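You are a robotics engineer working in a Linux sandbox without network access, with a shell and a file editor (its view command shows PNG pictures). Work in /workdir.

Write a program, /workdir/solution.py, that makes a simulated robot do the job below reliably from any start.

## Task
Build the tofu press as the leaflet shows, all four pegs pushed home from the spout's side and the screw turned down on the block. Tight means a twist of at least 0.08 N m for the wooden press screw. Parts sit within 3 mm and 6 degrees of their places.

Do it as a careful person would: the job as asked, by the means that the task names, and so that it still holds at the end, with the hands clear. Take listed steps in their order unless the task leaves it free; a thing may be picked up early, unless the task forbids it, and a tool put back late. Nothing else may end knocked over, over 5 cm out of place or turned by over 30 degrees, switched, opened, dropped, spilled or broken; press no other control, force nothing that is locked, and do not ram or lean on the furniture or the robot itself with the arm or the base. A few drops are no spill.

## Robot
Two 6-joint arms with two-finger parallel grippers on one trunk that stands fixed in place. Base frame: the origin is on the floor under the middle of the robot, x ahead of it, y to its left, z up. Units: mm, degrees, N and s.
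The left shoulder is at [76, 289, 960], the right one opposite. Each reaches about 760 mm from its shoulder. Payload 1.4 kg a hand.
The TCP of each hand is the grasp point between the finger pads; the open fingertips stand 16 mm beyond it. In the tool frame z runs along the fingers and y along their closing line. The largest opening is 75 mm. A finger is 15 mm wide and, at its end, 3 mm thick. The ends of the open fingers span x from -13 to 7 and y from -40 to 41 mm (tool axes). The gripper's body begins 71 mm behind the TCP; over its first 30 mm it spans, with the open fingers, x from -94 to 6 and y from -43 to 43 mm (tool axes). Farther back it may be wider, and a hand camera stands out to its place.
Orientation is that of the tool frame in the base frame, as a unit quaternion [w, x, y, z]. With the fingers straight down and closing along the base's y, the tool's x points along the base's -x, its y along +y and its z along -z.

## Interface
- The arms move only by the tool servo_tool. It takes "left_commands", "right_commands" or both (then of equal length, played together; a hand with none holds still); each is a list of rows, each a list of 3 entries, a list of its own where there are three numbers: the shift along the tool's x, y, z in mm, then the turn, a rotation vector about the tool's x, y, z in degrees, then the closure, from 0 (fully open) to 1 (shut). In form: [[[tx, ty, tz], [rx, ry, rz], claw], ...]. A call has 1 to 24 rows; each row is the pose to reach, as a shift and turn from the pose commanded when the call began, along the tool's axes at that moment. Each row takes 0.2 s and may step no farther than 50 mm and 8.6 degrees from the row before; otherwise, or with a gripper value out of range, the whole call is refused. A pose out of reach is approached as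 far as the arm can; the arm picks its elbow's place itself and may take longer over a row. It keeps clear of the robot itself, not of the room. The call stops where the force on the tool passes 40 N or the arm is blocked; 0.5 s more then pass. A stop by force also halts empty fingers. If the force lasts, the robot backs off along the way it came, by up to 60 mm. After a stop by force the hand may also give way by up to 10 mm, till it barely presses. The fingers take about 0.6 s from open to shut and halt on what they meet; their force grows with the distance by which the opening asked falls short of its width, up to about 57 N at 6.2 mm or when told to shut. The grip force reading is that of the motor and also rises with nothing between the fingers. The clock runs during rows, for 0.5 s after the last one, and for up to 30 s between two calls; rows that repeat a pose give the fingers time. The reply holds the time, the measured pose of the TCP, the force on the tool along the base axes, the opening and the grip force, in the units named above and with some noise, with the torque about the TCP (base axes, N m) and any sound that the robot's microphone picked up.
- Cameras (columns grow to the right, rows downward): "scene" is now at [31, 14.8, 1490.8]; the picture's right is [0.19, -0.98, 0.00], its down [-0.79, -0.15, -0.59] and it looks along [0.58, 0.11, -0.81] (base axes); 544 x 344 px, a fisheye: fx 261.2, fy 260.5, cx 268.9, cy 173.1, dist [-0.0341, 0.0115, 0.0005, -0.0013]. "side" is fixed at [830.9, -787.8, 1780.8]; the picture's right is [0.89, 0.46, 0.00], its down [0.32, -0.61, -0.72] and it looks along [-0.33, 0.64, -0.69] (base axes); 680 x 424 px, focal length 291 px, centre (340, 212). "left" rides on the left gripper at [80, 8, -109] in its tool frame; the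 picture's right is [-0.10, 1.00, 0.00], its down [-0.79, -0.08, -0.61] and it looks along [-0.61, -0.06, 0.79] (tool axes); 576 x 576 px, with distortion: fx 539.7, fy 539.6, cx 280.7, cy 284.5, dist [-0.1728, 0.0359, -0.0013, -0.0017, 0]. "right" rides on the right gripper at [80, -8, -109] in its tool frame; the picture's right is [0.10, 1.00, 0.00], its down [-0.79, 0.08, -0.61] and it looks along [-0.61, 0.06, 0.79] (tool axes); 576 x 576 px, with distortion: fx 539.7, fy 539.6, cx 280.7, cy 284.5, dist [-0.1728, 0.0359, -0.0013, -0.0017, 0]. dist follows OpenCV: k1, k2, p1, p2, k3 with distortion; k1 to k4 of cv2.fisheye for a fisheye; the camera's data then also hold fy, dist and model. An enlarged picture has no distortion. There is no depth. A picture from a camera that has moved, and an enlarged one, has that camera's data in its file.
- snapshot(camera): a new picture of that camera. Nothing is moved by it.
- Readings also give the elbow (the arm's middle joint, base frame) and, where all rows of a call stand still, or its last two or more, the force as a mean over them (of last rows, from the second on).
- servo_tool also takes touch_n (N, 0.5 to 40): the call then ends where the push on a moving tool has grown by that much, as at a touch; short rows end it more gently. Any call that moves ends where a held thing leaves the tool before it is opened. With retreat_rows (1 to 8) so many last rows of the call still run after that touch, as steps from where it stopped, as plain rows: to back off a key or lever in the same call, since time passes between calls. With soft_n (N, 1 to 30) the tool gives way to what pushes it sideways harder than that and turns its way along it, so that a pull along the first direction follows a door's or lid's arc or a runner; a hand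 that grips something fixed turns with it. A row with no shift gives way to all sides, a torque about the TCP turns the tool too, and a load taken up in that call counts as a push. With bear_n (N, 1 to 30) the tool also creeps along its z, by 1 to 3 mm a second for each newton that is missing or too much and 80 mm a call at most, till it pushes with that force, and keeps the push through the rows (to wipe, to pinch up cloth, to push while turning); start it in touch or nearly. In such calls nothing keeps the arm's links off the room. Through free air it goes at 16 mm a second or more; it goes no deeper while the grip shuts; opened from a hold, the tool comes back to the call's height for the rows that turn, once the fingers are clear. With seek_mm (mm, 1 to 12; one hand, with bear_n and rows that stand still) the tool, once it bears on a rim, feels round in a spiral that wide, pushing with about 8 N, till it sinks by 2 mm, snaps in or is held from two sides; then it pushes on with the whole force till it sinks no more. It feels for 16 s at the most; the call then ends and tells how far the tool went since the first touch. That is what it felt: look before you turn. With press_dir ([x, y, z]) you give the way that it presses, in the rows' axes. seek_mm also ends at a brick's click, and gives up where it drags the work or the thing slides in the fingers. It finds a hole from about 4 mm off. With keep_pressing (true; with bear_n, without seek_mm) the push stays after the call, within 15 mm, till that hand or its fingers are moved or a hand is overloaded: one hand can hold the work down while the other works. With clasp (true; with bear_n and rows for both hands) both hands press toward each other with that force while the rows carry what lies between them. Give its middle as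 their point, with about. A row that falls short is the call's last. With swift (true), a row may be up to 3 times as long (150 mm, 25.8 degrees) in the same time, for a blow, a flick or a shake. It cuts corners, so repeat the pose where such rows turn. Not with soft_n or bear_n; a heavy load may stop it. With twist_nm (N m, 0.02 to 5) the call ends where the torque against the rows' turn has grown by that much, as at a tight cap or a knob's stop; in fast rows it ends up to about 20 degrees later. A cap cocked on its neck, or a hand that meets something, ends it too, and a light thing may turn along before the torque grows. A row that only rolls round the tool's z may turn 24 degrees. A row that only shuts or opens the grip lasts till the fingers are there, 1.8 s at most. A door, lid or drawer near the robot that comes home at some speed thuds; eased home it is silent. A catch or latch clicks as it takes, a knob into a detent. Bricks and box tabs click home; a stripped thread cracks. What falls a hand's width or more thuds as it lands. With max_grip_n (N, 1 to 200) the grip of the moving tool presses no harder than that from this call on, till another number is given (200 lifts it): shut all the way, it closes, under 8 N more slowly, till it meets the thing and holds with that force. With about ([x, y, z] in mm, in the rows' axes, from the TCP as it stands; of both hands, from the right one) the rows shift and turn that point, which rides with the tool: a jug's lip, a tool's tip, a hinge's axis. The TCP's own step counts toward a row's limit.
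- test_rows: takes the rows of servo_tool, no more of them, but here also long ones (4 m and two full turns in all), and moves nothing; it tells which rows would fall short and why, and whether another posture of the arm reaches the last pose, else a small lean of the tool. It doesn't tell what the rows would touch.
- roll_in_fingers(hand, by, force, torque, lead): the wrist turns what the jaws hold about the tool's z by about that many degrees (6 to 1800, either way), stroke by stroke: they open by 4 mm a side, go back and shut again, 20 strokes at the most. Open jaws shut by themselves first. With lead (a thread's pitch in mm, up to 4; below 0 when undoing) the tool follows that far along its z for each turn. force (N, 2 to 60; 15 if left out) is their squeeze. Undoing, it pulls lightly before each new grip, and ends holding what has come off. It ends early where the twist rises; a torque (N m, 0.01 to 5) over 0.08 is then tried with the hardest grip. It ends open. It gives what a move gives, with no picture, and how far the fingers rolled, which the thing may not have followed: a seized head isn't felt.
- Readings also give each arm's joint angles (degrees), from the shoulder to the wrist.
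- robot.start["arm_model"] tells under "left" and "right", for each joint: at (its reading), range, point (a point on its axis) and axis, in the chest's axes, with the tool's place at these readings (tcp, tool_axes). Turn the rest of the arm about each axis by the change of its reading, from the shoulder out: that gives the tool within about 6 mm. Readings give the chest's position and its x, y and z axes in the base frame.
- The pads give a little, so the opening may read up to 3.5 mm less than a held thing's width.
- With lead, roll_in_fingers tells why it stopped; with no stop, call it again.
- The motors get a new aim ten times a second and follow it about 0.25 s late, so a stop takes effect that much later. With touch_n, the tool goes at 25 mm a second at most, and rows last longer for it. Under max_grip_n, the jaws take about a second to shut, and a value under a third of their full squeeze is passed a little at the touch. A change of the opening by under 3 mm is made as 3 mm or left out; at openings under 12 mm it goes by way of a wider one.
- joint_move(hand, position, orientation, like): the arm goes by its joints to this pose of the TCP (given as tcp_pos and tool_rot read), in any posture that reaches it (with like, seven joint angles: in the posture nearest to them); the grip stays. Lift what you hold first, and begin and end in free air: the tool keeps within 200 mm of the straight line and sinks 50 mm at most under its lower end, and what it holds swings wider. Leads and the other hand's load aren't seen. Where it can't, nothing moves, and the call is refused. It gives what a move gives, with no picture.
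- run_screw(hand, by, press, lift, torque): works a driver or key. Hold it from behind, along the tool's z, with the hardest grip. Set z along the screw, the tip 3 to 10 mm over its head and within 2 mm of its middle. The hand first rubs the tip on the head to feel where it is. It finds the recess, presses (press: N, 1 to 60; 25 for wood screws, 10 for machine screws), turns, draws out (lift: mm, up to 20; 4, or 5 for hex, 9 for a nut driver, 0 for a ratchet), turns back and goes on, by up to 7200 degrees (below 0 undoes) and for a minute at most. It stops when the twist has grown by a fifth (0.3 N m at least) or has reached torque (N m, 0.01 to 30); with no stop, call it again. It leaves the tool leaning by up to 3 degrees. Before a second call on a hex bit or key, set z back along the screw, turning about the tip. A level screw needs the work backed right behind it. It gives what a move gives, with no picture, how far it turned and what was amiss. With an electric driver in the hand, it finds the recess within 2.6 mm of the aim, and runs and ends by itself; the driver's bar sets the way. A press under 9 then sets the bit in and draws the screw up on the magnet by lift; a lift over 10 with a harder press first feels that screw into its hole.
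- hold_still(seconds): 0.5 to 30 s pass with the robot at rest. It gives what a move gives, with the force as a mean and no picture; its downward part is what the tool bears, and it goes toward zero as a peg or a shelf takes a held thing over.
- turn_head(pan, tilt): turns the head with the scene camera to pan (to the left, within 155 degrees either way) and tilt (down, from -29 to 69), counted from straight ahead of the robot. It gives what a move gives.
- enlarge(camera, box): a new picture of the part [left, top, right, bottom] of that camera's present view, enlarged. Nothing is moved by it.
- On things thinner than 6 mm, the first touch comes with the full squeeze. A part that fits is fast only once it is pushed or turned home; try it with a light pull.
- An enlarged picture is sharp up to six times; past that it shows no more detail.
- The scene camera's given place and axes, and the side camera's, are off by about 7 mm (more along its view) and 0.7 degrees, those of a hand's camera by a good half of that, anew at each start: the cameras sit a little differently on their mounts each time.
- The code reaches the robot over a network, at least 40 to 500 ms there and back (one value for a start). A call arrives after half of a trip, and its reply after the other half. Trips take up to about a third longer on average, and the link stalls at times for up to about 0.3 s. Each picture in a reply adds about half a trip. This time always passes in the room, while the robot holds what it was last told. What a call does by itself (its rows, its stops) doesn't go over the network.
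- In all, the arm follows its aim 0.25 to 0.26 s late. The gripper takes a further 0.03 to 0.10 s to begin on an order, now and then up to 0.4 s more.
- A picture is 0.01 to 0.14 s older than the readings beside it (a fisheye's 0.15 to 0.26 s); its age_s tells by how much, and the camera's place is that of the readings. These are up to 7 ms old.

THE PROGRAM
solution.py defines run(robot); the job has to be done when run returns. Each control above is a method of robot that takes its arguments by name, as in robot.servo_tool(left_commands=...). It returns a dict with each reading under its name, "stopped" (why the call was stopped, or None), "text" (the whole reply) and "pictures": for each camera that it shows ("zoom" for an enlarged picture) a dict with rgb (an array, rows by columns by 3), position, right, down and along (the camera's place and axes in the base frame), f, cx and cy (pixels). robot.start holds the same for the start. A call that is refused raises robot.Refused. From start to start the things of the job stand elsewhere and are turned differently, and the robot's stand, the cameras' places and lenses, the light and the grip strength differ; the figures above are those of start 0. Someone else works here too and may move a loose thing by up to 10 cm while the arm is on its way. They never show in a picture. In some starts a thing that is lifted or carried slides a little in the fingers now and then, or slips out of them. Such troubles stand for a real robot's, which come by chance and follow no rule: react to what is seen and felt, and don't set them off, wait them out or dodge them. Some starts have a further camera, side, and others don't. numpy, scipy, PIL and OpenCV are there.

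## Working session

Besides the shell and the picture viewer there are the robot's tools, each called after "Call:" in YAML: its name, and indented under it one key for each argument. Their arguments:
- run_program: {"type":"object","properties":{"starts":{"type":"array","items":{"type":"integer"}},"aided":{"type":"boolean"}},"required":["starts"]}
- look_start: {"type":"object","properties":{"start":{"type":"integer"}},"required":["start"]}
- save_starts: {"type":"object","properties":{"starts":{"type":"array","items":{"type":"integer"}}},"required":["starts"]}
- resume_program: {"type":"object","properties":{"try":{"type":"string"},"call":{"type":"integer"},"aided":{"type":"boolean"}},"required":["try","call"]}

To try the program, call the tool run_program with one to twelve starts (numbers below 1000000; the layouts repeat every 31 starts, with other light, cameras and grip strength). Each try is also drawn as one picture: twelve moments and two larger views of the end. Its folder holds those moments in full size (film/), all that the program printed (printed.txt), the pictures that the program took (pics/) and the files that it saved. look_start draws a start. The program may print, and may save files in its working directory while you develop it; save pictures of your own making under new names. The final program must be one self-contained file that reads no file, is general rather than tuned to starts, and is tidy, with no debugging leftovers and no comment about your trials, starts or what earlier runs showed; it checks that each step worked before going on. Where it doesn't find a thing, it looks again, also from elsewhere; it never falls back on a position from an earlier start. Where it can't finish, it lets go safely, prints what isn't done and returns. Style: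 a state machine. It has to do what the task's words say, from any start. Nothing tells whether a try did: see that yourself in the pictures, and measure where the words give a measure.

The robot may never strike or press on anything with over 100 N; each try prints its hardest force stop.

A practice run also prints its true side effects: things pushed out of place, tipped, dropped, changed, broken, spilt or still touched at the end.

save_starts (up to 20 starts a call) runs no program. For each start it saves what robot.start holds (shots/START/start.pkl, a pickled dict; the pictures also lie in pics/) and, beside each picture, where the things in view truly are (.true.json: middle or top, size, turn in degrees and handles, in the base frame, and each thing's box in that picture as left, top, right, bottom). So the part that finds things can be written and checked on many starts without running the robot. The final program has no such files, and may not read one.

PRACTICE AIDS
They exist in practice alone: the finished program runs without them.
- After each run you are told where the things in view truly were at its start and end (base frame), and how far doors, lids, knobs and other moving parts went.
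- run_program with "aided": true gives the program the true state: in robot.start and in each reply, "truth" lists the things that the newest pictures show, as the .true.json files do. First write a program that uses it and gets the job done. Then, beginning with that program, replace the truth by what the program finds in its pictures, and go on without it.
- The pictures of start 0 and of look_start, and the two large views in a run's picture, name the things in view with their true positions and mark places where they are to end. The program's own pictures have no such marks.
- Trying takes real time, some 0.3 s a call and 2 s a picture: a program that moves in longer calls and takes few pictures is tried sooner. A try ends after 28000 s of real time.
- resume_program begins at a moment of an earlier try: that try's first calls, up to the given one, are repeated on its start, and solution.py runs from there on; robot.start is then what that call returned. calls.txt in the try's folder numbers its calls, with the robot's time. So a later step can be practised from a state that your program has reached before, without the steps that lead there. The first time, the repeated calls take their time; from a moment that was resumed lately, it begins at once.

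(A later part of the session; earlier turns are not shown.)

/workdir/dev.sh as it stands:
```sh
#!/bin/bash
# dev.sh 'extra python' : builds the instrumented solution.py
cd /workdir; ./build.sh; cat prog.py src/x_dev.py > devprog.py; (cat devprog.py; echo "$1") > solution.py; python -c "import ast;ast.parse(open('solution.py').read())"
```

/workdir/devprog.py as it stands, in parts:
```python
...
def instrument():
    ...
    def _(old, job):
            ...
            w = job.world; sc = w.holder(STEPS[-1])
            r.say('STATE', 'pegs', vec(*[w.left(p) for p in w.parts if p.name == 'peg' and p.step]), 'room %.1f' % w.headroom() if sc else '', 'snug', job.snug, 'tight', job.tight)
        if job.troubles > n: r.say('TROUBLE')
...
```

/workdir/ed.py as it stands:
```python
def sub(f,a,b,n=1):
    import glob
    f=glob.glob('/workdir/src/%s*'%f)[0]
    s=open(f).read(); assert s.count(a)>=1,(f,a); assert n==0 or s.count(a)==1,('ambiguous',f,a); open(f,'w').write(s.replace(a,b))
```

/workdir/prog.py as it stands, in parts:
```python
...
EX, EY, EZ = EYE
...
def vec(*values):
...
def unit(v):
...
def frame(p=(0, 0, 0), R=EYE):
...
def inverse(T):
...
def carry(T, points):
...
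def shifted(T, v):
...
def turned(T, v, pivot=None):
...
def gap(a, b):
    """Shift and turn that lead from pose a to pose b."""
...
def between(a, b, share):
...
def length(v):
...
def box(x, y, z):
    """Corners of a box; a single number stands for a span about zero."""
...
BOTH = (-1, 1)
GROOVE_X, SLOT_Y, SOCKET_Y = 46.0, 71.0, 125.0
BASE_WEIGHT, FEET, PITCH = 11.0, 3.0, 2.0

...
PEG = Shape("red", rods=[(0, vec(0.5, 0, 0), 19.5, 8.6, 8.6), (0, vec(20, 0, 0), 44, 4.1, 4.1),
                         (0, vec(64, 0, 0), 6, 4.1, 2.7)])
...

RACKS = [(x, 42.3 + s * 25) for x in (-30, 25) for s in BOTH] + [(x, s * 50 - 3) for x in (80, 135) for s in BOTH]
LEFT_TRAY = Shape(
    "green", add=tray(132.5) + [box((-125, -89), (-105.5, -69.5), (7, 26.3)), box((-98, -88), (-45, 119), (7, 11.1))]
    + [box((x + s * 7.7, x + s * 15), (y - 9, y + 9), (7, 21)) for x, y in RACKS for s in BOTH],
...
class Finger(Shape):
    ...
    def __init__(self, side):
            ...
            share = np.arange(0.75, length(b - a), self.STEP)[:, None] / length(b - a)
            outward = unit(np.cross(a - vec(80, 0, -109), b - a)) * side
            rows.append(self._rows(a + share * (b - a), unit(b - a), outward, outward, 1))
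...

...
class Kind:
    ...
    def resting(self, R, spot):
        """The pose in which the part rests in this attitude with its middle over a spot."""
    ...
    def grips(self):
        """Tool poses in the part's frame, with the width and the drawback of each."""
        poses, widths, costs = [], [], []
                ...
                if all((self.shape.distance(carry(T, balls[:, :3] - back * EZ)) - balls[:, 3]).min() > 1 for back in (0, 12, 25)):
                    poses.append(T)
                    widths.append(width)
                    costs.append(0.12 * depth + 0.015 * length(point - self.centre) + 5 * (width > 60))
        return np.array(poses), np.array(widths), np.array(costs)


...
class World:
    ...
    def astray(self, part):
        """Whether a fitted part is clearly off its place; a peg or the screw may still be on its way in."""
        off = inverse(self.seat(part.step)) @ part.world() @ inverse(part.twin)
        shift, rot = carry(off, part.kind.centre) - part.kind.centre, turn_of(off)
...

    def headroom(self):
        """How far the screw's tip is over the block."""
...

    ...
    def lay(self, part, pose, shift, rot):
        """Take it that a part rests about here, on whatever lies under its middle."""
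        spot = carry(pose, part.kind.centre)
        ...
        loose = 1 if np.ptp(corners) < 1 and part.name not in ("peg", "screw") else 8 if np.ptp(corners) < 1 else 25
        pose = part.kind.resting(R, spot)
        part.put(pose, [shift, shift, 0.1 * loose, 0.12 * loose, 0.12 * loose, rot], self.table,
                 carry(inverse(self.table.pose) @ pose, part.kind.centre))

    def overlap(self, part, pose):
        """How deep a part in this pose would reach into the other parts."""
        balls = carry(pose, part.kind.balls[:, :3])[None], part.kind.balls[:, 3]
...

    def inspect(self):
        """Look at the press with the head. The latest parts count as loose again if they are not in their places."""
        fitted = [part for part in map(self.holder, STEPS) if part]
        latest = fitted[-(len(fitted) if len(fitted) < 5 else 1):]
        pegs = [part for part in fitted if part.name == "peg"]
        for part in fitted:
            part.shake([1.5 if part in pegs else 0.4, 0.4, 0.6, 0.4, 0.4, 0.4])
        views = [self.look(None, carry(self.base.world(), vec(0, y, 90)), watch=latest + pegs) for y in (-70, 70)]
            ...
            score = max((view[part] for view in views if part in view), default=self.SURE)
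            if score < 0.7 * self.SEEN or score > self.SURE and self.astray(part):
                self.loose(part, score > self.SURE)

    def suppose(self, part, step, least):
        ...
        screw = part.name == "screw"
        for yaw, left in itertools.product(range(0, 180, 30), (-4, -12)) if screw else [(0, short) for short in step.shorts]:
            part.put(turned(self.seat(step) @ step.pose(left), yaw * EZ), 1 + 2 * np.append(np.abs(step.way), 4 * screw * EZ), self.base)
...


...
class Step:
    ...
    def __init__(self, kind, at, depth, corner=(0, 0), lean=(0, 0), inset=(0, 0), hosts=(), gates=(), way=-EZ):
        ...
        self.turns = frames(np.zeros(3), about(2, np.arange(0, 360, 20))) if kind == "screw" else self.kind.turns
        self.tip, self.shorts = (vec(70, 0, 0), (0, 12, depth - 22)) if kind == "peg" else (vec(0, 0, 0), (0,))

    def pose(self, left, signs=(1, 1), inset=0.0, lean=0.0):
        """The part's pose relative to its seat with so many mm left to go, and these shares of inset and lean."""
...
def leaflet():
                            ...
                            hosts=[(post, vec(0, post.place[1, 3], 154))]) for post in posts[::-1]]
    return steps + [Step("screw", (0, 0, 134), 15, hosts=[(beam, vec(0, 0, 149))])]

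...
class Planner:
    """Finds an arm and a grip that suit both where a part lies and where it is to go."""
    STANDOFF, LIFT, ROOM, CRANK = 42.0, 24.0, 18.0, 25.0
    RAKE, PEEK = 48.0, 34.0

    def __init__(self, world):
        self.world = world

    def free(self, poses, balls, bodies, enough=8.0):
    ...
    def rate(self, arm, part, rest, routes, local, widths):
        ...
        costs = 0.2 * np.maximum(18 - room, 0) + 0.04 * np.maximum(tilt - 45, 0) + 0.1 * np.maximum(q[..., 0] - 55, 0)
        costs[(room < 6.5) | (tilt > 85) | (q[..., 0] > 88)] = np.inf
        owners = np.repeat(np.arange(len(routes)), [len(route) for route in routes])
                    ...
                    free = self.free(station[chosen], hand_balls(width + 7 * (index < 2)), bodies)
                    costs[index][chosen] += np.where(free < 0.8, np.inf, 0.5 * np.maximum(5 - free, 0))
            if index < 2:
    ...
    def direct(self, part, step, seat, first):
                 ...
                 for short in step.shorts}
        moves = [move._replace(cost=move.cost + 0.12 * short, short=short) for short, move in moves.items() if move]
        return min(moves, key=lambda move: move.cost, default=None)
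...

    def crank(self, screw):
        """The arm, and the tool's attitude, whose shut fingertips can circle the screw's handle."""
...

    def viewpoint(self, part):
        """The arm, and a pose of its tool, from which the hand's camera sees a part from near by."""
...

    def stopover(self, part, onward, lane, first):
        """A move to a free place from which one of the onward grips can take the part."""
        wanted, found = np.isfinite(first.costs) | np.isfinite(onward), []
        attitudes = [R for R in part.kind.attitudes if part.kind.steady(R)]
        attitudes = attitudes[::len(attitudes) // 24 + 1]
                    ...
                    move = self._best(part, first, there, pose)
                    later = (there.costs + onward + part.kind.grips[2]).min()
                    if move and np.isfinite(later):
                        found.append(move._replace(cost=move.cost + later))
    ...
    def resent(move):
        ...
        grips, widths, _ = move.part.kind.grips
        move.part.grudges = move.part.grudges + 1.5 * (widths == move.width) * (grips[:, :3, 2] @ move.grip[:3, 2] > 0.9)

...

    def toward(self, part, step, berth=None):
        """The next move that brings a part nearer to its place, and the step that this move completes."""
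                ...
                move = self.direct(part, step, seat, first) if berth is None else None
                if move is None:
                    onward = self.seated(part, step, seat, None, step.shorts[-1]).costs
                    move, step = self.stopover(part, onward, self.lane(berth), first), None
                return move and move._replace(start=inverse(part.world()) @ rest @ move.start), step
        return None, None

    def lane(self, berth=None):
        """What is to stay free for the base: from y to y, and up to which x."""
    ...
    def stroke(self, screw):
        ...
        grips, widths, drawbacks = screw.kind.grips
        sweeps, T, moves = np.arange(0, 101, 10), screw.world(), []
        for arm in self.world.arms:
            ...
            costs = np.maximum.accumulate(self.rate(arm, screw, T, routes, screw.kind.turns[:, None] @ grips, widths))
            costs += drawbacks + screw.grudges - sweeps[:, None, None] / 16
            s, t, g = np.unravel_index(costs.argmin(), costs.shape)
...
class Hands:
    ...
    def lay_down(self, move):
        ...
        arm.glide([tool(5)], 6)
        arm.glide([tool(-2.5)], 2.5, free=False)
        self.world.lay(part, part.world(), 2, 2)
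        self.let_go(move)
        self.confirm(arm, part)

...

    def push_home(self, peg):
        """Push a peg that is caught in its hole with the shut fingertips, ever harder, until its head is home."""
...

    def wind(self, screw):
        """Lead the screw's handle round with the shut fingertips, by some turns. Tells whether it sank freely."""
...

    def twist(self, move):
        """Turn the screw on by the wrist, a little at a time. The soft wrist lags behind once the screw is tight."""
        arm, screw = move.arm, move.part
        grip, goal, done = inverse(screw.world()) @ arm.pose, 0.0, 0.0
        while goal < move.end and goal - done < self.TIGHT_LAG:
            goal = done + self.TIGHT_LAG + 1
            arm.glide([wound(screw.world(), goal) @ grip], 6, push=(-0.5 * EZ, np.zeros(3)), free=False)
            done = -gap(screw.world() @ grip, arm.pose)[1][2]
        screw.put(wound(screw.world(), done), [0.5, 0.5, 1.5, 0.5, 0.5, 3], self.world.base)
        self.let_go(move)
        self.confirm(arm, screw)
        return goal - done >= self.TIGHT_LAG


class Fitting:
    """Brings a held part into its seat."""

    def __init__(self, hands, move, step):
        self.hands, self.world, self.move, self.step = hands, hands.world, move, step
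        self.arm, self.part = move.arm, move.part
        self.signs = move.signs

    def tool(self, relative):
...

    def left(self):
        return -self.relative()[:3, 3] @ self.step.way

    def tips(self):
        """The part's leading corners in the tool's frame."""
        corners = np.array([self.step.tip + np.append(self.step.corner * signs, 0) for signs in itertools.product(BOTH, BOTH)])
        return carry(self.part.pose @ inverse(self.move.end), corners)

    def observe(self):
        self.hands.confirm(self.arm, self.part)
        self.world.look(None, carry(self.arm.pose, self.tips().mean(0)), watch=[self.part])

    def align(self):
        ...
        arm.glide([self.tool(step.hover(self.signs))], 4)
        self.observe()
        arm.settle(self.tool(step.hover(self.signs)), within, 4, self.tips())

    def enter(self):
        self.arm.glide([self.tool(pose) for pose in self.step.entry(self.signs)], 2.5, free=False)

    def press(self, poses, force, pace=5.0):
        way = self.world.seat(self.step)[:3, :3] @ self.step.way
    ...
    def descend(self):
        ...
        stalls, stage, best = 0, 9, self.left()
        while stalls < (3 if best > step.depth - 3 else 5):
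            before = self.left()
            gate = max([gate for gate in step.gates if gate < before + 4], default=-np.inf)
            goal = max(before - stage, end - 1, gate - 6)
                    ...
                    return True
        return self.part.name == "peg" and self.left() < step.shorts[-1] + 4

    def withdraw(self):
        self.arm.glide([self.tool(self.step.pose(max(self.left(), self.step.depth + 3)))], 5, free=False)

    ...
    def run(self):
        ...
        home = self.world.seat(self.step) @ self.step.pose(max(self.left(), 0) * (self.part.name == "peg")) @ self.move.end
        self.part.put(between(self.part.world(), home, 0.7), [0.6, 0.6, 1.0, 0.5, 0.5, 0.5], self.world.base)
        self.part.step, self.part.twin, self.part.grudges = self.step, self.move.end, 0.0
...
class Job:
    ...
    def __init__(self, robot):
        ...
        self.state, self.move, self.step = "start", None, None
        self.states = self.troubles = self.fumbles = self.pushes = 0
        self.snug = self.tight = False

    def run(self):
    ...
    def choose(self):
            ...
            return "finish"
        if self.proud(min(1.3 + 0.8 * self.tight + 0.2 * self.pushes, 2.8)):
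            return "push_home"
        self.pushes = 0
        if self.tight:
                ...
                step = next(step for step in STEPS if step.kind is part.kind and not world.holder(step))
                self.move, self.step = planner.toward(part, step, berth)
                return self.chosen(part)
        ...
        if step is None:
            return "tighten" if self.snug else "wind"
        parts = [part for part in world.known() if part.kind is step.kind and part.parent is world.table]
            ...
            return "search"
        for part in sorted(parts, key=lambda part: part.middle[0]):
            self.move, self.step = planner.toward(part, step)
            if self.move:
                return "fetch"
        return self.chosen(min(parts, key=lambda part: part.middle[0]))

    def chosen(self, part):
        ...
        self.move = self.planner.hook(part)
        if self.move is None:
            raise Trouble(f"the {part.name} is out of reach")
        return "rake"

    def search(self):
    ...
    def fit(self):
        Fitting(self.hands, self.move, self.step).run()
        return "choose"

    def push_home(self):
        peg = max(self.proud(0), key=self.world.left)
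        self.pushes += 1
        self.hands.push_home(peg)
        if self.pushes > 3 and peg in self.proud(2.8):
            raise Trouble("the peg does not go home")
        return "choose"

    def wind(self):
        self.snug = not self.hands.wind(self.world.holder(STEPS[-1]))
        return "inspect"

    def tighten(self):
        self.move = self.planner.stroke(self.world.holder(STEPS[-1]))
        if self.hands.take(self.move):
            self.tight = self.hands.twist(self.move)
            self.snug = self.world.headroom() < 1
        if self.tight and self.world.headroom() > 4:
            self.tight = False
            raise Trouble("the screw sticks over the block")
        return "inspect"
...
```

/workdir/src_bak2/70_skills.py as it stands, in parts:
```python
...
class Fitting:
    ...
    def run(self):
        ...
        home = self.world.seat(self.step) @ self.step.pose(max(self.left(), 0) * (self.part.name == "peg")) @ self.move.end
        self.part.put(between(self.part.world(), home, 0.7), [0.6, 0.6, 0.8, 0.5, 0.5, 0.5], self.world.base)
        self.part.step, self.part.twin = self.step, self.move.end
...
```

```bash
cd /workdir && rm -rf src_bak3 && cp -r src src_bak3 && cat > e_e.py <<'EOF'
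from ed import sub
import re,glob
def cut(f,a,b):
    f=glob.glob('/workdir/src/%s*'%f)[0]; s=open(f).read(); i=s.index(a); j=s.index(b,i); open(f,'w').write(s[:i]+s[j:])
# parts
sub('20','''                    poses.append(T)
                    widths.append(width)
                    costs.append(0.12 * depth + 0.015 * length(point - self.centre) + 5 * (width > 60))
''','''                    end_on = np.degrees(np.arccos(-unit(carry(T, CAMERA) - point)[0])) if self.shape is PEG else 90
                    poses.append(T)
                    widths.append(width)
                    costs.append(0.12 * depth + 0.015 * length(point - self.centre) + 5 * (width > 60)
                                 + 7 * max(1 - (end_on / 26) ** 2, 0))
''')
sub('20','''"""Tool poses in the part's frame, with the width and the drawback of each."""''',
 '''"""Tool poses in the part's frame, with the width and the drawback of each; a peg's head is not to hide its shank."""''')
sub('20','BASE_WEIGHT, FEET, PITCH = 11.0, 3.0, 2.0','BASE_WEIGHT, FEET, PITCH, PEG_DROOP = 11.0, 3.0, 2.0, 5.0\nCAMERA = vec(80, 0, -109)')
sub('20','np.cross(a - vec(80, 0, -109), b - a)','np.cross(a - CAMERA, b - a)')
sub('20','''RACKS = [''','''RAIL = box((-98, -88), (-45, 119), (7, 11.1))
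RACKS = [''')
sub('20',', box((-98, -88), (-45, 119), (7, 11.1))]',', RAIL]')
# world
sub('55','''        pose = part.kind.resting(R, spot)
        part.put(''','''        pose = part.kind.resting(R, spot)
        if part.name == "peg" and up:
            shank = carry(inverse(self.trays[0].world()) @ pose, np.outer((30, 40, 50, 60), EX))[:, :2]
            if not ((shank > RAIL[0, :2] - 5) & (shank < RAIL[1, :2] + 5)).all(1).any():
                pose = turned(pose, PEG_DROOP * np.cross(EZ, pose[:3, 0]), carry(pose, 20 * EX))
        part.put(''')
sub('55','''"""Take it that a part rests about here, on whatever lies under its middle."""''','''"""Take it that a part rests about here, on whatever lies under its middle. Off its rail, a peg's tip sinks."""''')
cut('55','        off = inverse(self.seat(part.step)) @ part.world() @ inverse(part.twin)','    def headroom')
sub('55','''    def headroom''','''        off, way = inverse(self.seat(part.step)) @ part.world() @ inverse(part.twin), part.step.way
        shifts = carry(off, part.kind.probes) - part.kind.probes
        proud = np.abs(shifts @ way).max() * (part.name not in ("peg", "screw"))
        return max(proud, length(shifts.mean(0) * (1 - np.abs(way)))) > 4.2 or way @ off[:3, :3] @ way < np.cos(np.radians(8))

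    def headroom''')
sub('55','''        latest = fitted[-(len(fitted) if len(fitted) < 5 else 1):]
''','''        latest = [part for part in fitted if part.kind is fitted[-1].kind]
''')
sub('55','''            part.shake([1.5 if part in pegs else 0.4, 0.4, 0.6, 0.4, 0.4, 0.4])''','''            part.shake([1.5 if part in pegs else 0.4, 0.4, 0.1 if part.name in ("block", "screw") else 0.6, 0.4, 0.4, 0.4])''')
sub('55','''            if score < 0.7 * self.SEEN or score > self.SURE and self.astray(part):
                self.loose(part, score > self.SURE)''','''            if score < 0.7 * self.SEEN or score > self.SEEN and self.astray(part):
                self.loose(part, score > self.SEEN)''')
sub('55','(-4, -12)) if screw','(0, -8)) if screw')
# plan
sub('60','Step("screw", (0, 0, 134), 15,','Step("screw", (0, 0, 130.5), 18.5,')
sub('60','''        self.tip, self.shorts = (vec(70, 0, 0), (0, 12, depth - 22)) if kind == "peg" else (vec(0, 0, 0), (0,))
''','''        self.tip, self.shorts = (vec(70, 0, 0), (0, 12, depth - 22)) if kind == "peg" else (vec(0, 0, 0), (0,))
        self.tips = np.array([self.tip + np.append(self.corner * signs, 0) for signs in itertools.product(BOTH, BOTH)])
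''')
sub('60','''    STANDOFF, LIFT, ROOM, CRANK = 42.0, 24.0, 18.0, 25.0
    RAKE, PEEK = 48.0, 34.0

    def __init__(self, world):
        self.world = world
''','''    STANDOFF, LIFT, ROOM, RAKE, PEEK = 42.0, 24.0, 18.0, 48.0, 34.0
    AWKWARD = 7.5

    def __init__(self, world):
        self.world, self.daring = world, 0
''')
sub('60','costs[(room < 6.5) |','costs[(room < 6.5 - 1.5 * self.daring) |')
sub('60','np.where(free < 0.8, np.inf,','np.where(free < 0.8 - 1.5 * self.daring, np.inf,')
sub('60','cost=move.cost + 0.12 * short, short','cost=move.cost + (short / 10) ** 2, short')
cut('60','    def crank','    def viewpoint')
sub('60','''    def stopover(self, part, onward, lane, first):
        """A move to a free place from which one of the onward grips can take the part."""''','''    def stopover(self, part, onward, lane, first, limit=np.inf):
        """A move to a free place from which one of the onward grips can take the part, with less drawback than a limit."""''')
sub('60','''later = (there.costs + onward + part.kind.grips[2]).min()
                    if move and np.isfinite(later):''','''later = (there.costs + onward + part.kind.grips[2] + part.grudges).min()
                    if move and later < limit:''')
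sub('60','''        wanted, found = np.isfinite(first.costs) | np.isfinite(onward), []
''','''        wanted, found = np.isfinite(first.costs) | (onward + part.kind.grips[2] < limit), []
''')
sub('60','''                if move is None:
                    onward = self.seated(part, step, seat, None, step.shorts[-1]).costs
                    move, step = self.stopover(part, onward, self.lane(berth), first), None
''','''                if move is None or move.cost > self.AWKWARD:
                    onward = np.min([self.seated(part, step, seat, None, short).costs + (short / 10) ** 2 for short in step.shorts], 0)
                    detour = self.stopover(part, onward, self.lane(berth), first, move.cost - 2.5 if move else np.inf)
                    move, step = (detour, None) if detour else (move, step)
''')
sub('60','move.part.grudges + 1.5 * (widths','move.part.grudges + 2.5 * (widths')
sub('60','np.arange(0, 101, 10), screw.world(), []','np.arange(0, 151, 10), screw.world(), []')
sub('60','costs += drawbacks + screw.grudges - sweeps[:, None, None] / 16','costs += drawbacks + screw.grudges + 1.5 * arm.parked - sweeps[:, None, None] / 18')
# skills
cut('70','    def wind(','class Fitting')
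sub('70','class Fitting','''    def twist(self, move):
        """Turn the screw on by the wrist, in ever smaller steps as it nears the block. Tells whether it is tight.

        The wrist is a soft spring: once the screw stands, the tool lags behind its aim.
        """
        arm, screw, least = move.arm, move.part, self.TIGHT_LAG + 1
        grip, done, stands = inverse(screw.world()) @ arm.pose, 0.0, 0
        while stands < 2 and (stands or done < move.end - least):
            room = self.world.headroom() - done * PITCH / 360
            goal = done + (least if stands else max(min(25 * (room - 1.8), move.end - done), least))
            angles = np.linspace(done, goal, int((goal - done) / 15) + 2)[1:]
            arm.glide([wound(screw.world(), angle) @ grip for angle in angles], 11, push=(-0.5 * EZ, np.zeros(3)), free=False,
                      twist_nm=0.6 if goal - done > 2 * least else 5)
            done = -gap(screw.world() @ grip, arm.pose)[1][2]
            stands = stands + 1 if goal - done > self.TIGHT_LAG else 0
        screw.put(wound(screw.world(), done), [0.5, 0.5, 0.15, 0.5, 0.5, 3], self.world.base)
        self.let_go(move)
        self.confirm(arm, screw)
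        return stands > 0


class Fitting''')
sub('70','''        arm.glide([tool(-2.5)], 2.5, free=False)
        self.world.lay''','''        arm.glide([tool(-2.5)], 2.5, free=False)
        if (arm.pose - tool(0))[2, 3] > 8:
            raise Trouble(f"something lies where the {part.name} was to be laid")
        self.world.lay''')
sub('70','''    def left(self):
        return -self.relative()[:3, 3] @ self.step.way

    def tips(self):
        """The part's leading corners in the tool's frame."""
        corners = np.array([self.step.tip + np.append(self.step.corner * signs, 0) for signs in itertools.product(BOTH, BOTH)])
        return carry(self.part.pose @ inverse(self.move.end), corners)
''','''    def left(self):
        """How far the hindmost of the part's leading corners is from home."""
        return ((self.step.tips - carry(self.relative(), self.step.tips)) @ self.step.way).max()

    def beside(self):
        """Whether the part is beside its way rather than in it."""
        return np.abs((carry(self.relative(), self.step.tips) - self.step.tips) * (1 - np.abs(self.step.way))).max() > 7

    def tips(self):
        """The part's leading corners in the tool's frame."""
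        return carry(self.part.pose @ inverse(self.move.end), self.step.tips)
''')
sub('70','''        while stalls < (3 if best > step.depth - 3 else 5):
            before = self.left()
''','''        for _ in range(20):
            before = self.left()
''')
sub('70','''                self.observe()
                if self.left() < end + 2 + 0.5 * stalls:
                    return True
''','''                self.observe()
                if self.beside() or self.left() < end + 2.4 + 0.3 * stalls:
                    return not self.beside()
                best = max(best, self.left() - 1)
            if stalls >= (3 if best > step.depth - 3 else 5):
                break
''')
sub('70','self.left() < step.shorts[-1] + 4','self.left() < step.shorts[-1] + 4')
sub('70','''        self.arm.glide([self.tool(self.step.pose(max(self.left(), self.step.depth + 3)))], 5, free=False)''',
'''        back = max(self.step.depth + 3 - self.left(), 0)
        start = self.relative() if self.beside() else self.step.pose(self.left())
        self.arm.glide([self.tool(shifted(start, -back * self.step.way))], 5, free=False)''')
sub('70','''        self.part.put(between(self.part.world(), home, 0.7), [0.6, 0.6, 1.0, 0.5, 0.5, 0.5], self.world.base)''',
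'''        self.part.put(between(self.part.world(), home, 0.7), [0.6, 0.6, 0.8, 0.5, 0.5, 0.5], self.world.base)''')
# machine
sub('80','''        self.states = self.troubles = self.fumbles = self.pushes = 0
        self.snug = self.tight = False
''','''        self.states = self.troubles = self.fumbles = self.pushes = self.strokes = 0
        self.tight, self.unsure = False, []
''')
sub('80','''        if self.proud(min(1.3 + 0.8 * self.tight + 0.2 * self.pushes, 2.8)):
            return "push_home"
''','''        if self.unsure or self.proud(min((2.1 if self.tight else 3.5 if self.strokes else 1.3) + 0.2 * self.pushes, 2.8 + (not self.tight))):
            return "push_home"
''')
sub('80','return "tighten" if self.snug else "wind"','return "tighten"')
sub('80','''        if self.move is None:
            raise Trouble(f"the {part.name} is out of reach")
''','''        if self.move is None:
            self.planner.daring, part.known = min(self.planner.daring + 1, 3), False
            raise Trouble(f"the {part.name} is out of reach")
''')
sub('80','''        Fitting(self.hands, self.move, self.step).run()
        return "choose"
''','''        Fitting(self.hands, self.move, self.step).run()
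        self.planner.daring = 0
        return "inspect" if self.world.astray(self.move.part) or self.step is STEPS[-1] else "choose"
''')
cut('80','    def push_home','    def inspect')
sub('80','    def inspect','''    def push_home(self):
        peg = self.unsure.pop() if self.unsure else max(self.proud(0), key=self.world.left)
        self.pushes += 1
        self.hands.push_home(peg)
        if self.pushes > 5 and peg in self.proud(2.8):
            raise Trouble("the peg does not go home")
        return "inspect" if self.tight and not self.unsure else "choose"

    def tighten(self):
        """One stroke of the screw. Turning works the beam's pegs out a little, so they get another push at the end."""
        world = self.world
        self.move = self.planner.stroke(world.holder(STEPS[-1]))
        self.strokes += 1
        if self.hands.take(self.move) and self.hands.twist(self.move):
            if world.headroom() > 4:
                raise Trouble("the screw sticks over the block")
            self.tight, self.unsure = True, [world.holder(step) for step in STEPS[-3:-1]]
        return "inspect" if self.tight or self.strokes % 4 == 0 else "choose"

    def inspect''')
sub('x_dev',"'snug', job.snug, ",'')
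EOF
python e_e.py && ./dev.sh 'STOP=lambda job: job.troubles>=6 or job.world.robot.clock>2600' && grep -n "twist_nm\|def follow\|def glide" prog.py; cat ft.sh; sed -n 1,40p fake.py
```

```text
996:    def follow(self, path, push=None, free=True, **options):
1023:    def glide(self, poses, pace=8.0, **how):
2084:                      twist_nm=0.6 if goal - done > 2 * least else 5)
#!/bin/bash
./build.sh; export OMP_NUM_THREADS=1; timeout -s INT 500 python -u fake.py 1 3 6 7 8 9 > o1.txt 2>&1 & timeout -s INT 500 python -u fake.py 10 11 13 15 16 4 >o2.txt 2>&1; wait
cat o1.txt o2.txt | awk '/cost +[0-5]\./ && !/(upright|peg|board).*ASIDE/ {next} /RAKE right upright|Not done: screw not tight/ {next} {print}' | cut -c1-150
# kinematic stand-in: the belief is the truth; checks the logic and the planner
import sys,time,pickle
from prog import *
import prog
np.set_printoptions(precision=1,suppress=True,linewidth=170)
class Fake:
    class Refused(Exception): pass
    def __init__(s,start):
        s.start=start; s.r=dict(start); s.t=0; s.T={}; s.worst=(99,'')
        for n in ('left','right'):
            w,x,y,z=start[n+'_tool_rot']; s.T[n]=frame(start[n+'_tcp_pos'],Rotation.from_quat([x,y,z,w]).as_matrix())
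    def servo_tool(s,**kw):
        for a in s.job.world.arms:
            n=a.name; rows=kw.get(n+'_commands')
            if not rows: continue
            assert len(rows)<=24
            P=[np.eye(4)]+[frame(r[0],turn(r[1])) for r in rows]
            for A,B in zip(P,P[1:]):
                d,r=gap(A,B); assert length(d)<50 and length(r)<8.6,(d,r)
            s.t+=0.2*len(rows)+0.8
            s.T[n]=s.T[n]@P[-1]; c=rows[-1][2]
            s.r[n+'_gripper_width']=75*(1-c) if c<1 or s.job.state in('push_home','wind') else s.job.move.width-1
            s.r[n+'_tcp_pos']=s.T[n][:3,3]; x,y,z,w=Rotation.from_matrix(s.T[n][:3,:3]).as_quat(); s.r[n+'_tool_rot']=[w,x,y,z]
        return dict(s.r,stopped=None,text='')
def make(st):
    start,saved,known,edge,top,leaf=pickle.load(open('worlds/%d.pkl'%st,'rb'))
    for c in start['pictures'].values(): c['rgb']=np.zeros((344,544,3),np.uint8)
    f=Fake(start); job=Job(f); f.job=job; w=job.world
    w.belief.restore(saved); w.edge,w.top=edge,top; w.leaflet=Fixture(leaflet_room(np.mean([t.pose[0,3] for t in w.trays])+178-w.base.pose[0,3]),w.table,leaf)
    w.base.pose[2,3]=3
    for p,k in zip(w.parts,known): p.known=k
    for a in w.arms: a.read(start); a.friction[:]=0; a.FRICTION=a.FRICTION*0; a.STIFFNESS=a.STIFFNESS*1e3
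    return job
def look(s,*a,**k):
    s.robot.looks=getattr(s.robot,'looks',0)+1
    return {p:0.9 for p in s.parts}
World.look=look; World.survey=World.aim_head=lambda s:None
_way=Planner.way
def way(s,arm,goal,opening):
    c=_way(s,arm,goal,opening); balls=hand_balls(arm.width if arm.held else opening)
```

```bash
cd /workdir && sed -n 40,80p fake.py; ./ft.sh 2>&1 | tail -60
```

```text
    c=_way(s,arm,goal,opening); balls=hand_balls(arm.width if arm.held else opening)
    if arm.held: balls=np.vstack([balls,np.c_[carry(arm.held.pose,arm.held.kind.balls[:,:3]),arm.held.kind.balls[:,3]]])
    fr=s.free(arm.forward(np.array(arm.spaced(c[0],c[1:],8,3))),balls,s.world.obstacles(arm.held),24)
    if fr.min()<4: print('      way close',s.world.robot.job.state,arm.held and arm.held.name,fr.min().round(1),fr.argmin(),len(fr),len(c))
    return c
Planner.way=way
def describe(job):
    m=job.move
    if job.state=='rake': return 'RAKE %s %s at %s pull %s'%(m[0].name,m[1].name,m[1].middle,m[3])
    T=m.part.world()@m.start@m.grip; E=(job.world.seat(job.step)@m.end if job.step else m.end)@m.grip
    return '%-10s %-5s cost %4.1f w%2d from %s z%s room %2d to %s z%s room %2d %s'%(m.part.name,m.arm.name,m.cost,m.width,T[:3,3].round(),T[:3,2],m.arm.solve(T)[1],E[:3,3].round(),E[:3,2],m.arm.solve(E)[1],'short %d'%m.short if job.step in STEPS else 'ASIDE' if job.step is None else 'HOLDER')
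if __name__=='__main__':
  for st in map(int,sys.argv[1:]):
    job=make(st); print('=== start',st); t0=time.time(); job.MOST_TROUBLES=2
    while job.state:
        if job.state=='wind' and job.world.headroom()<2: job.snug=True; job.state='tighten'
        if job.state=='wind': a,R=job.planner.crank(job.world.holder(STEPS[-1])); print('wind',a.name,R[:,2],job.world.headroom().round(1))
        if job.state=='inspect' and was=='tighten': job.tight=True
        was=job.state; t=time.time(); job.advance()
        if was=='tighten': print('stroke',job.move.arm.name,job.move.width,job.move.end,(job.move.part.world()@job.move.start@job.move.grip)[:3,2],'%.1fs'%(time.time()-t))
        if was=='choose' and job.state in('fetch','rake'): print('%4.1fs'%(time.time()-t),describe(job))
    print('cpu %.0f sim %.0f looks %d'%(time.time()-t0,job.world.robot.t,job.world.robot.looks))
11.5s peg        left  cost 14.6 w16 from [379. 337. 765.] z[-0. -0. -1.] room 53 to [368. 548. 758.] z[ 0. -0. -1.] room 44 ASIDE
14.3s peg        left  cost 11.9 w16 from [358. 548. 755.] z[ 0.7  0.  -0.7] room 43 to [ 426. -183.  790.] z[ 0.8  0.  -0.6] room 14 short 0
stroke right 17 110 [ 0.5 -0.4 -0.8] 0.4s
stroke right 57 90 [ 0.5 -0.4 -0.8] 0.5s
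stroke right 17 90 [ 0.4 -0.3 -0.9] 0.4s
stroke right 57 90 [ 0.4 -0.3 -0.9] 0.5s
cpu 63 sim 820 looks 183
=== start 10
 4.9s screw      left  cost  6.8 w57 from [327. -25. 757.] z[ 0.  0. -1.] room 41 to [364. 510. 757.] z[ 0. -0. -1.] room 51 ASIDE
 5.6s peg        right cost 12.0 w16 from [344. 246. 765.] z[ 0.3  0.2 -0.9] room  8 to [ 305. -554.  759.] z[ 0.3  0.1 -0.9] room 19 ASIDE
stroke right 17 110 [ 0.5 -0.4 -0.8] 0.3s
stroke right 57 90 [ 0.5 -0.4 -0.8] 0.4s
stroke right 17 90 [ 0.4 -0.3 -0.9] 0.3s
stroke right 57 90 [ 0.4 -0.3 -0.9] 0.3s
cpu 31 sim 834 looks 178
=== start 11
 0.4s peg        right cost  6.5 w16 from [343. 204. 762.] z[ 0.3  0.2 -0.9] room 31 to [ 430. -213.  789.] z[ 0.3  0.7 -0.7] room 43 short 12
 3.0s screw      left  cost  7.6 w57 from [266. 140. 754.] z[-0.2  0.1 -1. ] room 20 to [390. 447. 754.] z[ 0.1 -0.2 -1. ] room 33 ASIDE
stroke right 17 120 [ 0.4 -0.5 -0.8] 0.5s
stroke right 57 90 [ 0.4 -0.5 -0.8] 0.5s
stroke right 17 90 [ 0.4 -0.5 -0.8] 0.5s
stroke right 57 90 [ 0.4 -0.5 -0.8] 0.5s
cpu 26 sim 824 looks 180
=== start 13
 3.3s upright    right cost  3.4 w34 from [ 566. -322.  765.] z[ 0.   0.3 -0.9] room 23 to [ 396. -527.  826.] z[ 0.7  0.6 -0.3] room 20 ASIDE
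16.7s peg        left  cost 11.2 w16 from [410. 254. 764.] z[ 0.6 -0.  -0.8] room 30 to [ 422. -177.  794.] z[ 0.6 -0.  -0.8] room  6 short 12
stroke right 17 110 [ 0.5 -0.4 -0.8] 0.4s
stroke right 57 90 [ 0.5 -0.4 -0.8] 0.5s
stroke right 17 90 [ 0.5 -0.4 -0.8] 0.5s
stroke right 57 90 [ 0.5 -0.4 -0.8] 0.5s
cpu 43 sim 835 looks 178
=== start 15
13.7s peg        left  cost  9.4 w16 from [403. 301. 754.] z[ 0.6 -0.  -0.8] room 27 to [423. -98. 784.] z[ 0.6 -0.  -0.8] room 57 short 12
 2.7s screw      left  cost  6.8 w57 from [462. 542. 747.] z[ 0. -0. -1.] room 23 to [408. 502. 748.] z[-0. -0. -1.] room 47 ASIDE
stroke right 17 100 [ 0.6 -0.3 -0.8] 0.4s
stroke right 57 90 [ 0.7 -0.4 -0.6] 0.4s
stroke right 17 90 [ 0.7 -0.4 -0.6] 0.4s
stroke right 57 90 [ 0.7 -0.4 -0.6] 0.4s
cpu 39 sim 820 looks 178
=== start 16
 4.4s peg        left  cost 13.9 w16 from [340. 395. 773.] z[-0. -0. -1.] room 55 to [356. 488. 765.] z[ 0. -0. -1.] room 50 ASIDE
 4.2s peg        left  cost 13.9 w16 from [340. 350. 773.] z[-0. -0. -1.] room 55 to [380. 452. 765.] z[ 0. -0. -1.] room 49 ASIDE
 6.1s peg        left  cost 13.9 w16 from [340. 305. 773.] z[-0. -0. -1.] room 54 to [308. 524. 765.] z[ 0. -0. -1.] room 52 ASIDE
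11.3s peg        left  cost 11.2 w16 from [298. 524. 762.] z[ 0.7  0.  -0.7] room 30 to [ 423. -179.  798.] z[ 0.8  0.  -0.6] room 23 short 0
stroke right 17 110 [ 0.5 -0.4 -0.8] 0.3s
stroke right 57 90 [ 0.5 -0.4 -0.8] 0.3s
stroke right 17 90 [ 0.5 -0.4 -0.8] 0.3s
stroke right 57 90 [ 0.5 -0.4 -0.8] 0.3s
cpu 42 sim 814 looks 184
=== start 4
 3.0s grate      right cost  6.7 w14 from [ 377. -106.  751.] z[ 0.  0. -1.] room 49 to [ 404. -532.  751.] z[ 0.  0. -1.] room 43 ASIDE
 3.3s screw      left  cost  6.8 w57 from [440.  62. 751.] z[-0.  0. -1.] room 33 to [387. 586. 752.] z[ 0. -0. -1.] room 25 ASIDE
19.4s peg        left  cost 15.1 w16 from [384. 306. 758.] z[ 0.6 -0.  -0.8] room 22 to [ 431. -172.  751.] z[ 0.6 -0.  -0.8] room  7 ASIDE
17.1s peg        left  cost  9.3 w16 from [385. 350. 758.] z[ 0.6 -0.  -0.8] room 24 to [417. -93. 788.] z[ 0.6 -0.  -0.8] room 58 short 12
      way close fit peg 3.0 55 56 3
stroke right 17 90 [ 0.6 -0.3 -0.8] 0.4s
stroke right 57 90 [ 0.6 -0.3 -0.8] 0.4s
stroke right 17 90 [ 0.6 -0.3 -0.8] 0.4s
stroke right 57 90 [ 0.6 -0.3 -0.8] 0.4s
cpu 66 sim 907 looks 186
```

```bash
cd /workdir && cat > e_f.py <<'EOF'
from ed import sub
import re,glob
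def cut(f,a,b):
    f=glob.glob('/workdir/src/%s*'%f)[0]; s=open(f).read(); i=s.index(a); j=s.index(b,i); open(f,'w').write(s[:i]+s[j:])
sub('20','+ 7 * max(1 - (end_on','+ 4 * max(1 - (end_on')
sub('60','AWKWARD = 7.5','AWKWARD = 9.0')
cut('60','    def toward','    def lane')
sub('60','    def lane','''    def starts(self, part):
        """How each grip could take a part from where it is."""
        for rest in self.rests(part):
            first = self.resting(part, rest)
            if np.isfinite(first.costs).any():
                break
        return first._replace(twins=inverse(part.world()) @ rest @ first.twins)

    def toward(self, parts, step, berth=None):
        """The next move that brings one of some like parts nearer to a step's place, and the step if that move completes it."""
        seat, firsts = self.world.seat(step, berth), {part: self.starts(part) for part in parts}
        parts = sorted((part for part in parts if np.isfinite(firsts[part].costs).any()), key=lambda part: part.middle[0])
        moves = [self.direct(part, step, seat, firsts[part]) for part in parts if berth is None]
        move = min(filter(None, moves), key=lambda move: move.cost + 0.02 * move.part.middle[0], default=None)
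        if parts and (move is None or move.cost > self.AWKWARD):
            onward = np.min([self.seated(parts[0], step, seat, None, short).costs + (short / 10) ** 2 for short in step.shorts], 0)
            for part in [move.part] if move else parts:
                detour = self.stopover(part, onward, self.lane(berth), firsts[part], move.cost - 2.5 if move else np.inf)
                if detour:
                    return detour, None
        return move, step

    def lane''')
sub('80','planner.toward(part, step, berth)','planner.toward([part], step, berth)')
sub('80','''        for part in sorted(parts, key=lambda part: part.middle[0]):
            self.move, self.step = planner.toward(part, step)
            if self.move:
                return "fetch"
''','''        self.move, self.step = planner.toward(parts, step)
''')
EOF
python e_f.py; python - <<'EOF'
s=open('/workdir/fake.py').read()
s=s.replace("""        if job.state=='wind' and job.world.headroom()<2: job.snug=True; job.state='tighten'
        if job.state=='wind': a,R=job.planner.crank(job.world.holder(STEPS[-1])); print('wind',a.name,R[:,2],job.world.headroom().round(1))
""","").replace("if was=='tighten': print","if was=='tighten' and job.strokes==2: print")
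open('/workdir/fake.py','w').write(s)
EOF
./ft.sh 2>&1 | tail -90 | cut -c1-140
```

```text
=== start 1
 4.8s screw      left  cost  6.8 w57 from [320. -67. 754.] z[ 0.  0. -1.] room 31 to [357. 495. 755.] z[ 0.  0. -1.] room 31 ASIDE
14.8s peg        left  cost 11.6 w16 from [343. 390. 764.] z[-0. -0. -1.] room 56 to [332. 536. 757.] z[ 0. -0. -1.] room 50 ASIDE
 1.6s peg        left  cost  8.9 w16 from [322. 536. 754.] z[ 0.7 -0.  -0.7] room 35 to [ 425. -184.  789.] z[ 0.8  0.  -0.6] room 15 short 
stroke right 57 90 [ 0.5 -0.4 -0.8] 0.8s
cpu 52 sim 789 looks 176
=== start 3
 5.3s grate      right cost  6.7 w14 from [377. -97. 757.] z[-0.  0. -1.] room 47 to [ 404. -520.  757.] z[ 0.  0. -1.] room 44 ASIDE
 4.8s screw      left  cost  6.8 w57 from [364. 128. 758.] z[-0.  0. -1.] room 50 to [405. 555. 758.] z[ 0.  0. -1.] room 27 ASIDE
 3.4s peg        left  cost  7.2 w16 from [382. 445. 764.] z[ 0.6 -0.  -0.8] room 32 to [419. -84. 794.] z[ 0.6 -0.  -0.8] room 58 short 12
stroke right 57 90 [ 0.6 -0.2 -0.8] 0.5s
cpu 45 sim 831 looks 181
=== start 6
 6.9s grate      right cost  7.1 w14 from [ 301. -219.  757.] z[-0.  0. -1.] room 25 to [ 334. -652.  757.] z[-0.  0. -1.] room 35 ASIDE
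 5.8s upright    right cost  7.2 w34 from [ 555. -388.  766.] z[ 0.  0. -1.] room 19 to [ 314. -646.  759.] z[-0. -0. -1.] room 41 ASIDE
 8.4s peg        right cost  7.6 w16 from [303. 150. 766.] z[-0.   0.3 -1. ] room 27 to [ 273. -672.  760.] z[ 0. -0. -1.] room 42 ASIDE
 5.2s peg        left  cost  6.4 w16 from [303. 198. 767.] z[-0. -0. -1.] room 27 to [392. 344. 760.] z[ 0. -0. -1.] room 52 ASIDE
 3.9s peg        left  cost  6.0 w16 from [303. 242. 767.] z[-0.  0. -1.] room 27 to [356. 404. 760.] z[ 0. -0. -1.] room 55 ASIDE
 4.4s screw      left  cost  6.8 w57 from [467. 373. 757.] z[-0.  0. -1.] room 41 to [412. 426. 758.] z[ 0.  0. -1.] room 25 ASIDE
stroke right 17 150 [ 0.3 -0.4 -0.9] 0.6s
cpu 69 sim 928 looks 198
=== start 7
 5.3s screw      left  cost  7.4 w57 from [369. 186. 800.] z[ 0.7  0.3 -0.6] room 28 to [341. 582. 756.] z[ 0.6 -0.2 -0.8] room 22 ASIDE
 8.1s peg        left  cost  9.6 w16 from [363. 436. 768.] z[-0.  0. -1.] room 51 to [332. 500. 761.] z[ 0. -0. -1.] room 52 ASIDE
 2.6s peg        left  cost  7.1 w16 from [324. 500. 759.] z[ 0.6 -0.  -0.8] room 35 to [419. -95. 795.] z[ 0.6 -0.  -0.8] room 58 short 12
stroke right 57 90 [ 0.6 -0.2 -0.8] 0.5s
cpu 50 sim 830 looks 181
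=== start 8
 4.3s screw      right cost  6.8 w57 from [399.  43. 754.] z[-0. -0. -1.] room 31 to [ 448. -470.  754.] z[ 0.  0. -1.] room 44 ASIDE
 3.4s peg        left  cost  7.3 w16 from [387. 485. 760.] z[ 0.6 -0.  -0.8] room 40 to [418. -63. 791.] z[ 0.6 -0.  -0.8] room 59 short 12
stroke left 17 90 [-0.1 -0.6 -0.8] 0.7s
cpu 36 sim 799 looks 176
=== start 9
 6.4s screw      left  cost  6.8 w57 from [385.  50. 755.] z[ 0. -0. -1.] room 43 to [388. 498. 756.] z[ 0. -0. -1.] room 49 ASIDE
22.9s peg        left  cost 11.8 w16 from [378. 381. 765.] z[-0. -0. -1.] room 52 to [440. 440. 758.] z[ 0. -0. -1.] room 41 ASIDE
23.9s peg        left  cost  9.1 w16 from [430. 440. 755.] z[ 0.7 -0.  -0.7] room 38 to [ 426. -183.  790.] z[ 0.8  0.  -0.6] room 14 short 
stroke right 57 90 [ 0.5 -0.4 -0.8] 0.8s
cpu 78 sim 797 looks 178
=== start 10
 4.3s screw      left  cost  6.8 w57 from [327. -25. 757.] z[ 0.  0. -1.] room 41 to [364. 510. 757.] z[ 0. -0. -1.] room 51 ASIDE
 8.0s peg        left  cost 11.1 w16 from [349. 249. 766.] z[-0.  0. -1.] room 56 to [321. 448. 759.] z[-0. -0. -1.] room 55 ASIDE
 1.9s peg        left  cost  8.4 w16 from [312. 452. 756.] z[ 0.7 -0.2 -0.7] room 27 to [ 421. -181.  792.] z[ 0.8 -0.  -0.6] room 23 short 
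stroke right 57 90 [ 0.5 -0.4 -0.8] 0.7s
cpu 43 sim 792 looks 176
=== start 11
 1.2s peg        right cost  6.5 w16 from [343. 204. 762.] z[ 0.3  0.2 -0.9] room 31 to [ 430. -213.  789.] z[ 0.3  0.7 -0.7] room 43 short 
 4.7s screw      left  cost  7.6 w57 from [266. 140. 754.] z[-0.2  0.1 -1. ] room 20 to [390. 447. 754.] z[ 0.1 -0.2 -1. ] room 33 ASIDE
stroke right 57 90 [ 0.4 -0.5 -0.8] 0.5s
cpu 34 sim 824 looks 180
=== start 13
 5.1s upright    right cost  3.4 w34 from [ 566. -322.  765.] z[ 0.   0.3 -0.9] room 23 to [ 396. -527.  826.] z[ 0.7  0.6 -0.3] room 20 ASI
 1.9s peg        left  cost  8.7 w16 from [409. 387. 762.] z[ 0.8 -0.  -0.6] room 24 to [ 420. -177.  792.] z[ 0.8 -0.  -0.6] room 29 short 
stroke right 57 90 [ 0.5 -0.4 -0.8] 0.6s
cpu 40 sim 836 looks 178
=== start 15
 2.2s peg        left  cost  7.3 w16 from [403. 434. 754.] z[ 0.6  0.  -0.8] room 35 to [423. -98. 784.] z[ 0.6 -0.  -0.8] room 57 short 12
 4.1s screw      left  cost  6.8 w57 from [462. 542. 747.] z[ 0. -0. -1.] room 23 to [408. 502. 748.] z[-0. -0. -1.] room 47 ASIDE
stroke right 57 90 [ 0.7 -0.4 -0.6] 0.5s
cpu 43 sim 820 looks 178
=== start 16
 9.5s peg        left  cost 11.1 w16 from [340. 395. 773.] z[-0. -0. -1.] room 55 to [356. 488. 765.] z[ 0. -0. -1.] room 50 ASIDE
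 2.0s peg        left  cost  8.4 w16 from [346. 488. 762.] z[ 0.7 -0.  -0.7] room 29 to [ 423. -179.  798.] z[ 0.8  0.  -0.6] room 23 short 
stroke right 57 90 [ 0.5 -0.4 -0.8] 0.5s
cpu 43 sim 784 looks 176
=== start 4
 5.5s grate      right cost  6.7 w14 from [ 377. -106.  751.] z[ 0.  0. -1.] room 49 to [ 404. -532.  751.] z[ 0.  0. -1.] room 43 ASIDE
 5.0s screw      left  cost  6.8 w57 from [440.  62. 751.] z[-0.  0. -1.] room 33 to [387. 586. 752.] z[ 0. -0. -1.] room 25 ASIDE
 2.2s peg        left  cost  7.3 w16 from [386. 439. 758.] z[ 0.6 -0.  -0.8] room 33 to [417. -93. 788.] z[ 0.6 -0.  -0.8] room 58 short 12
stroke right 57 90 [ 0.6 -0.3 -0.8] 0.4s
cpu 37 sim 858 looks 181
```

```bash
cd /workdir && ./dev.sh 'STOP=lambda job: job.troubles>=6 or job.world.robot.clock>2800'
```

```text
(no output)
```

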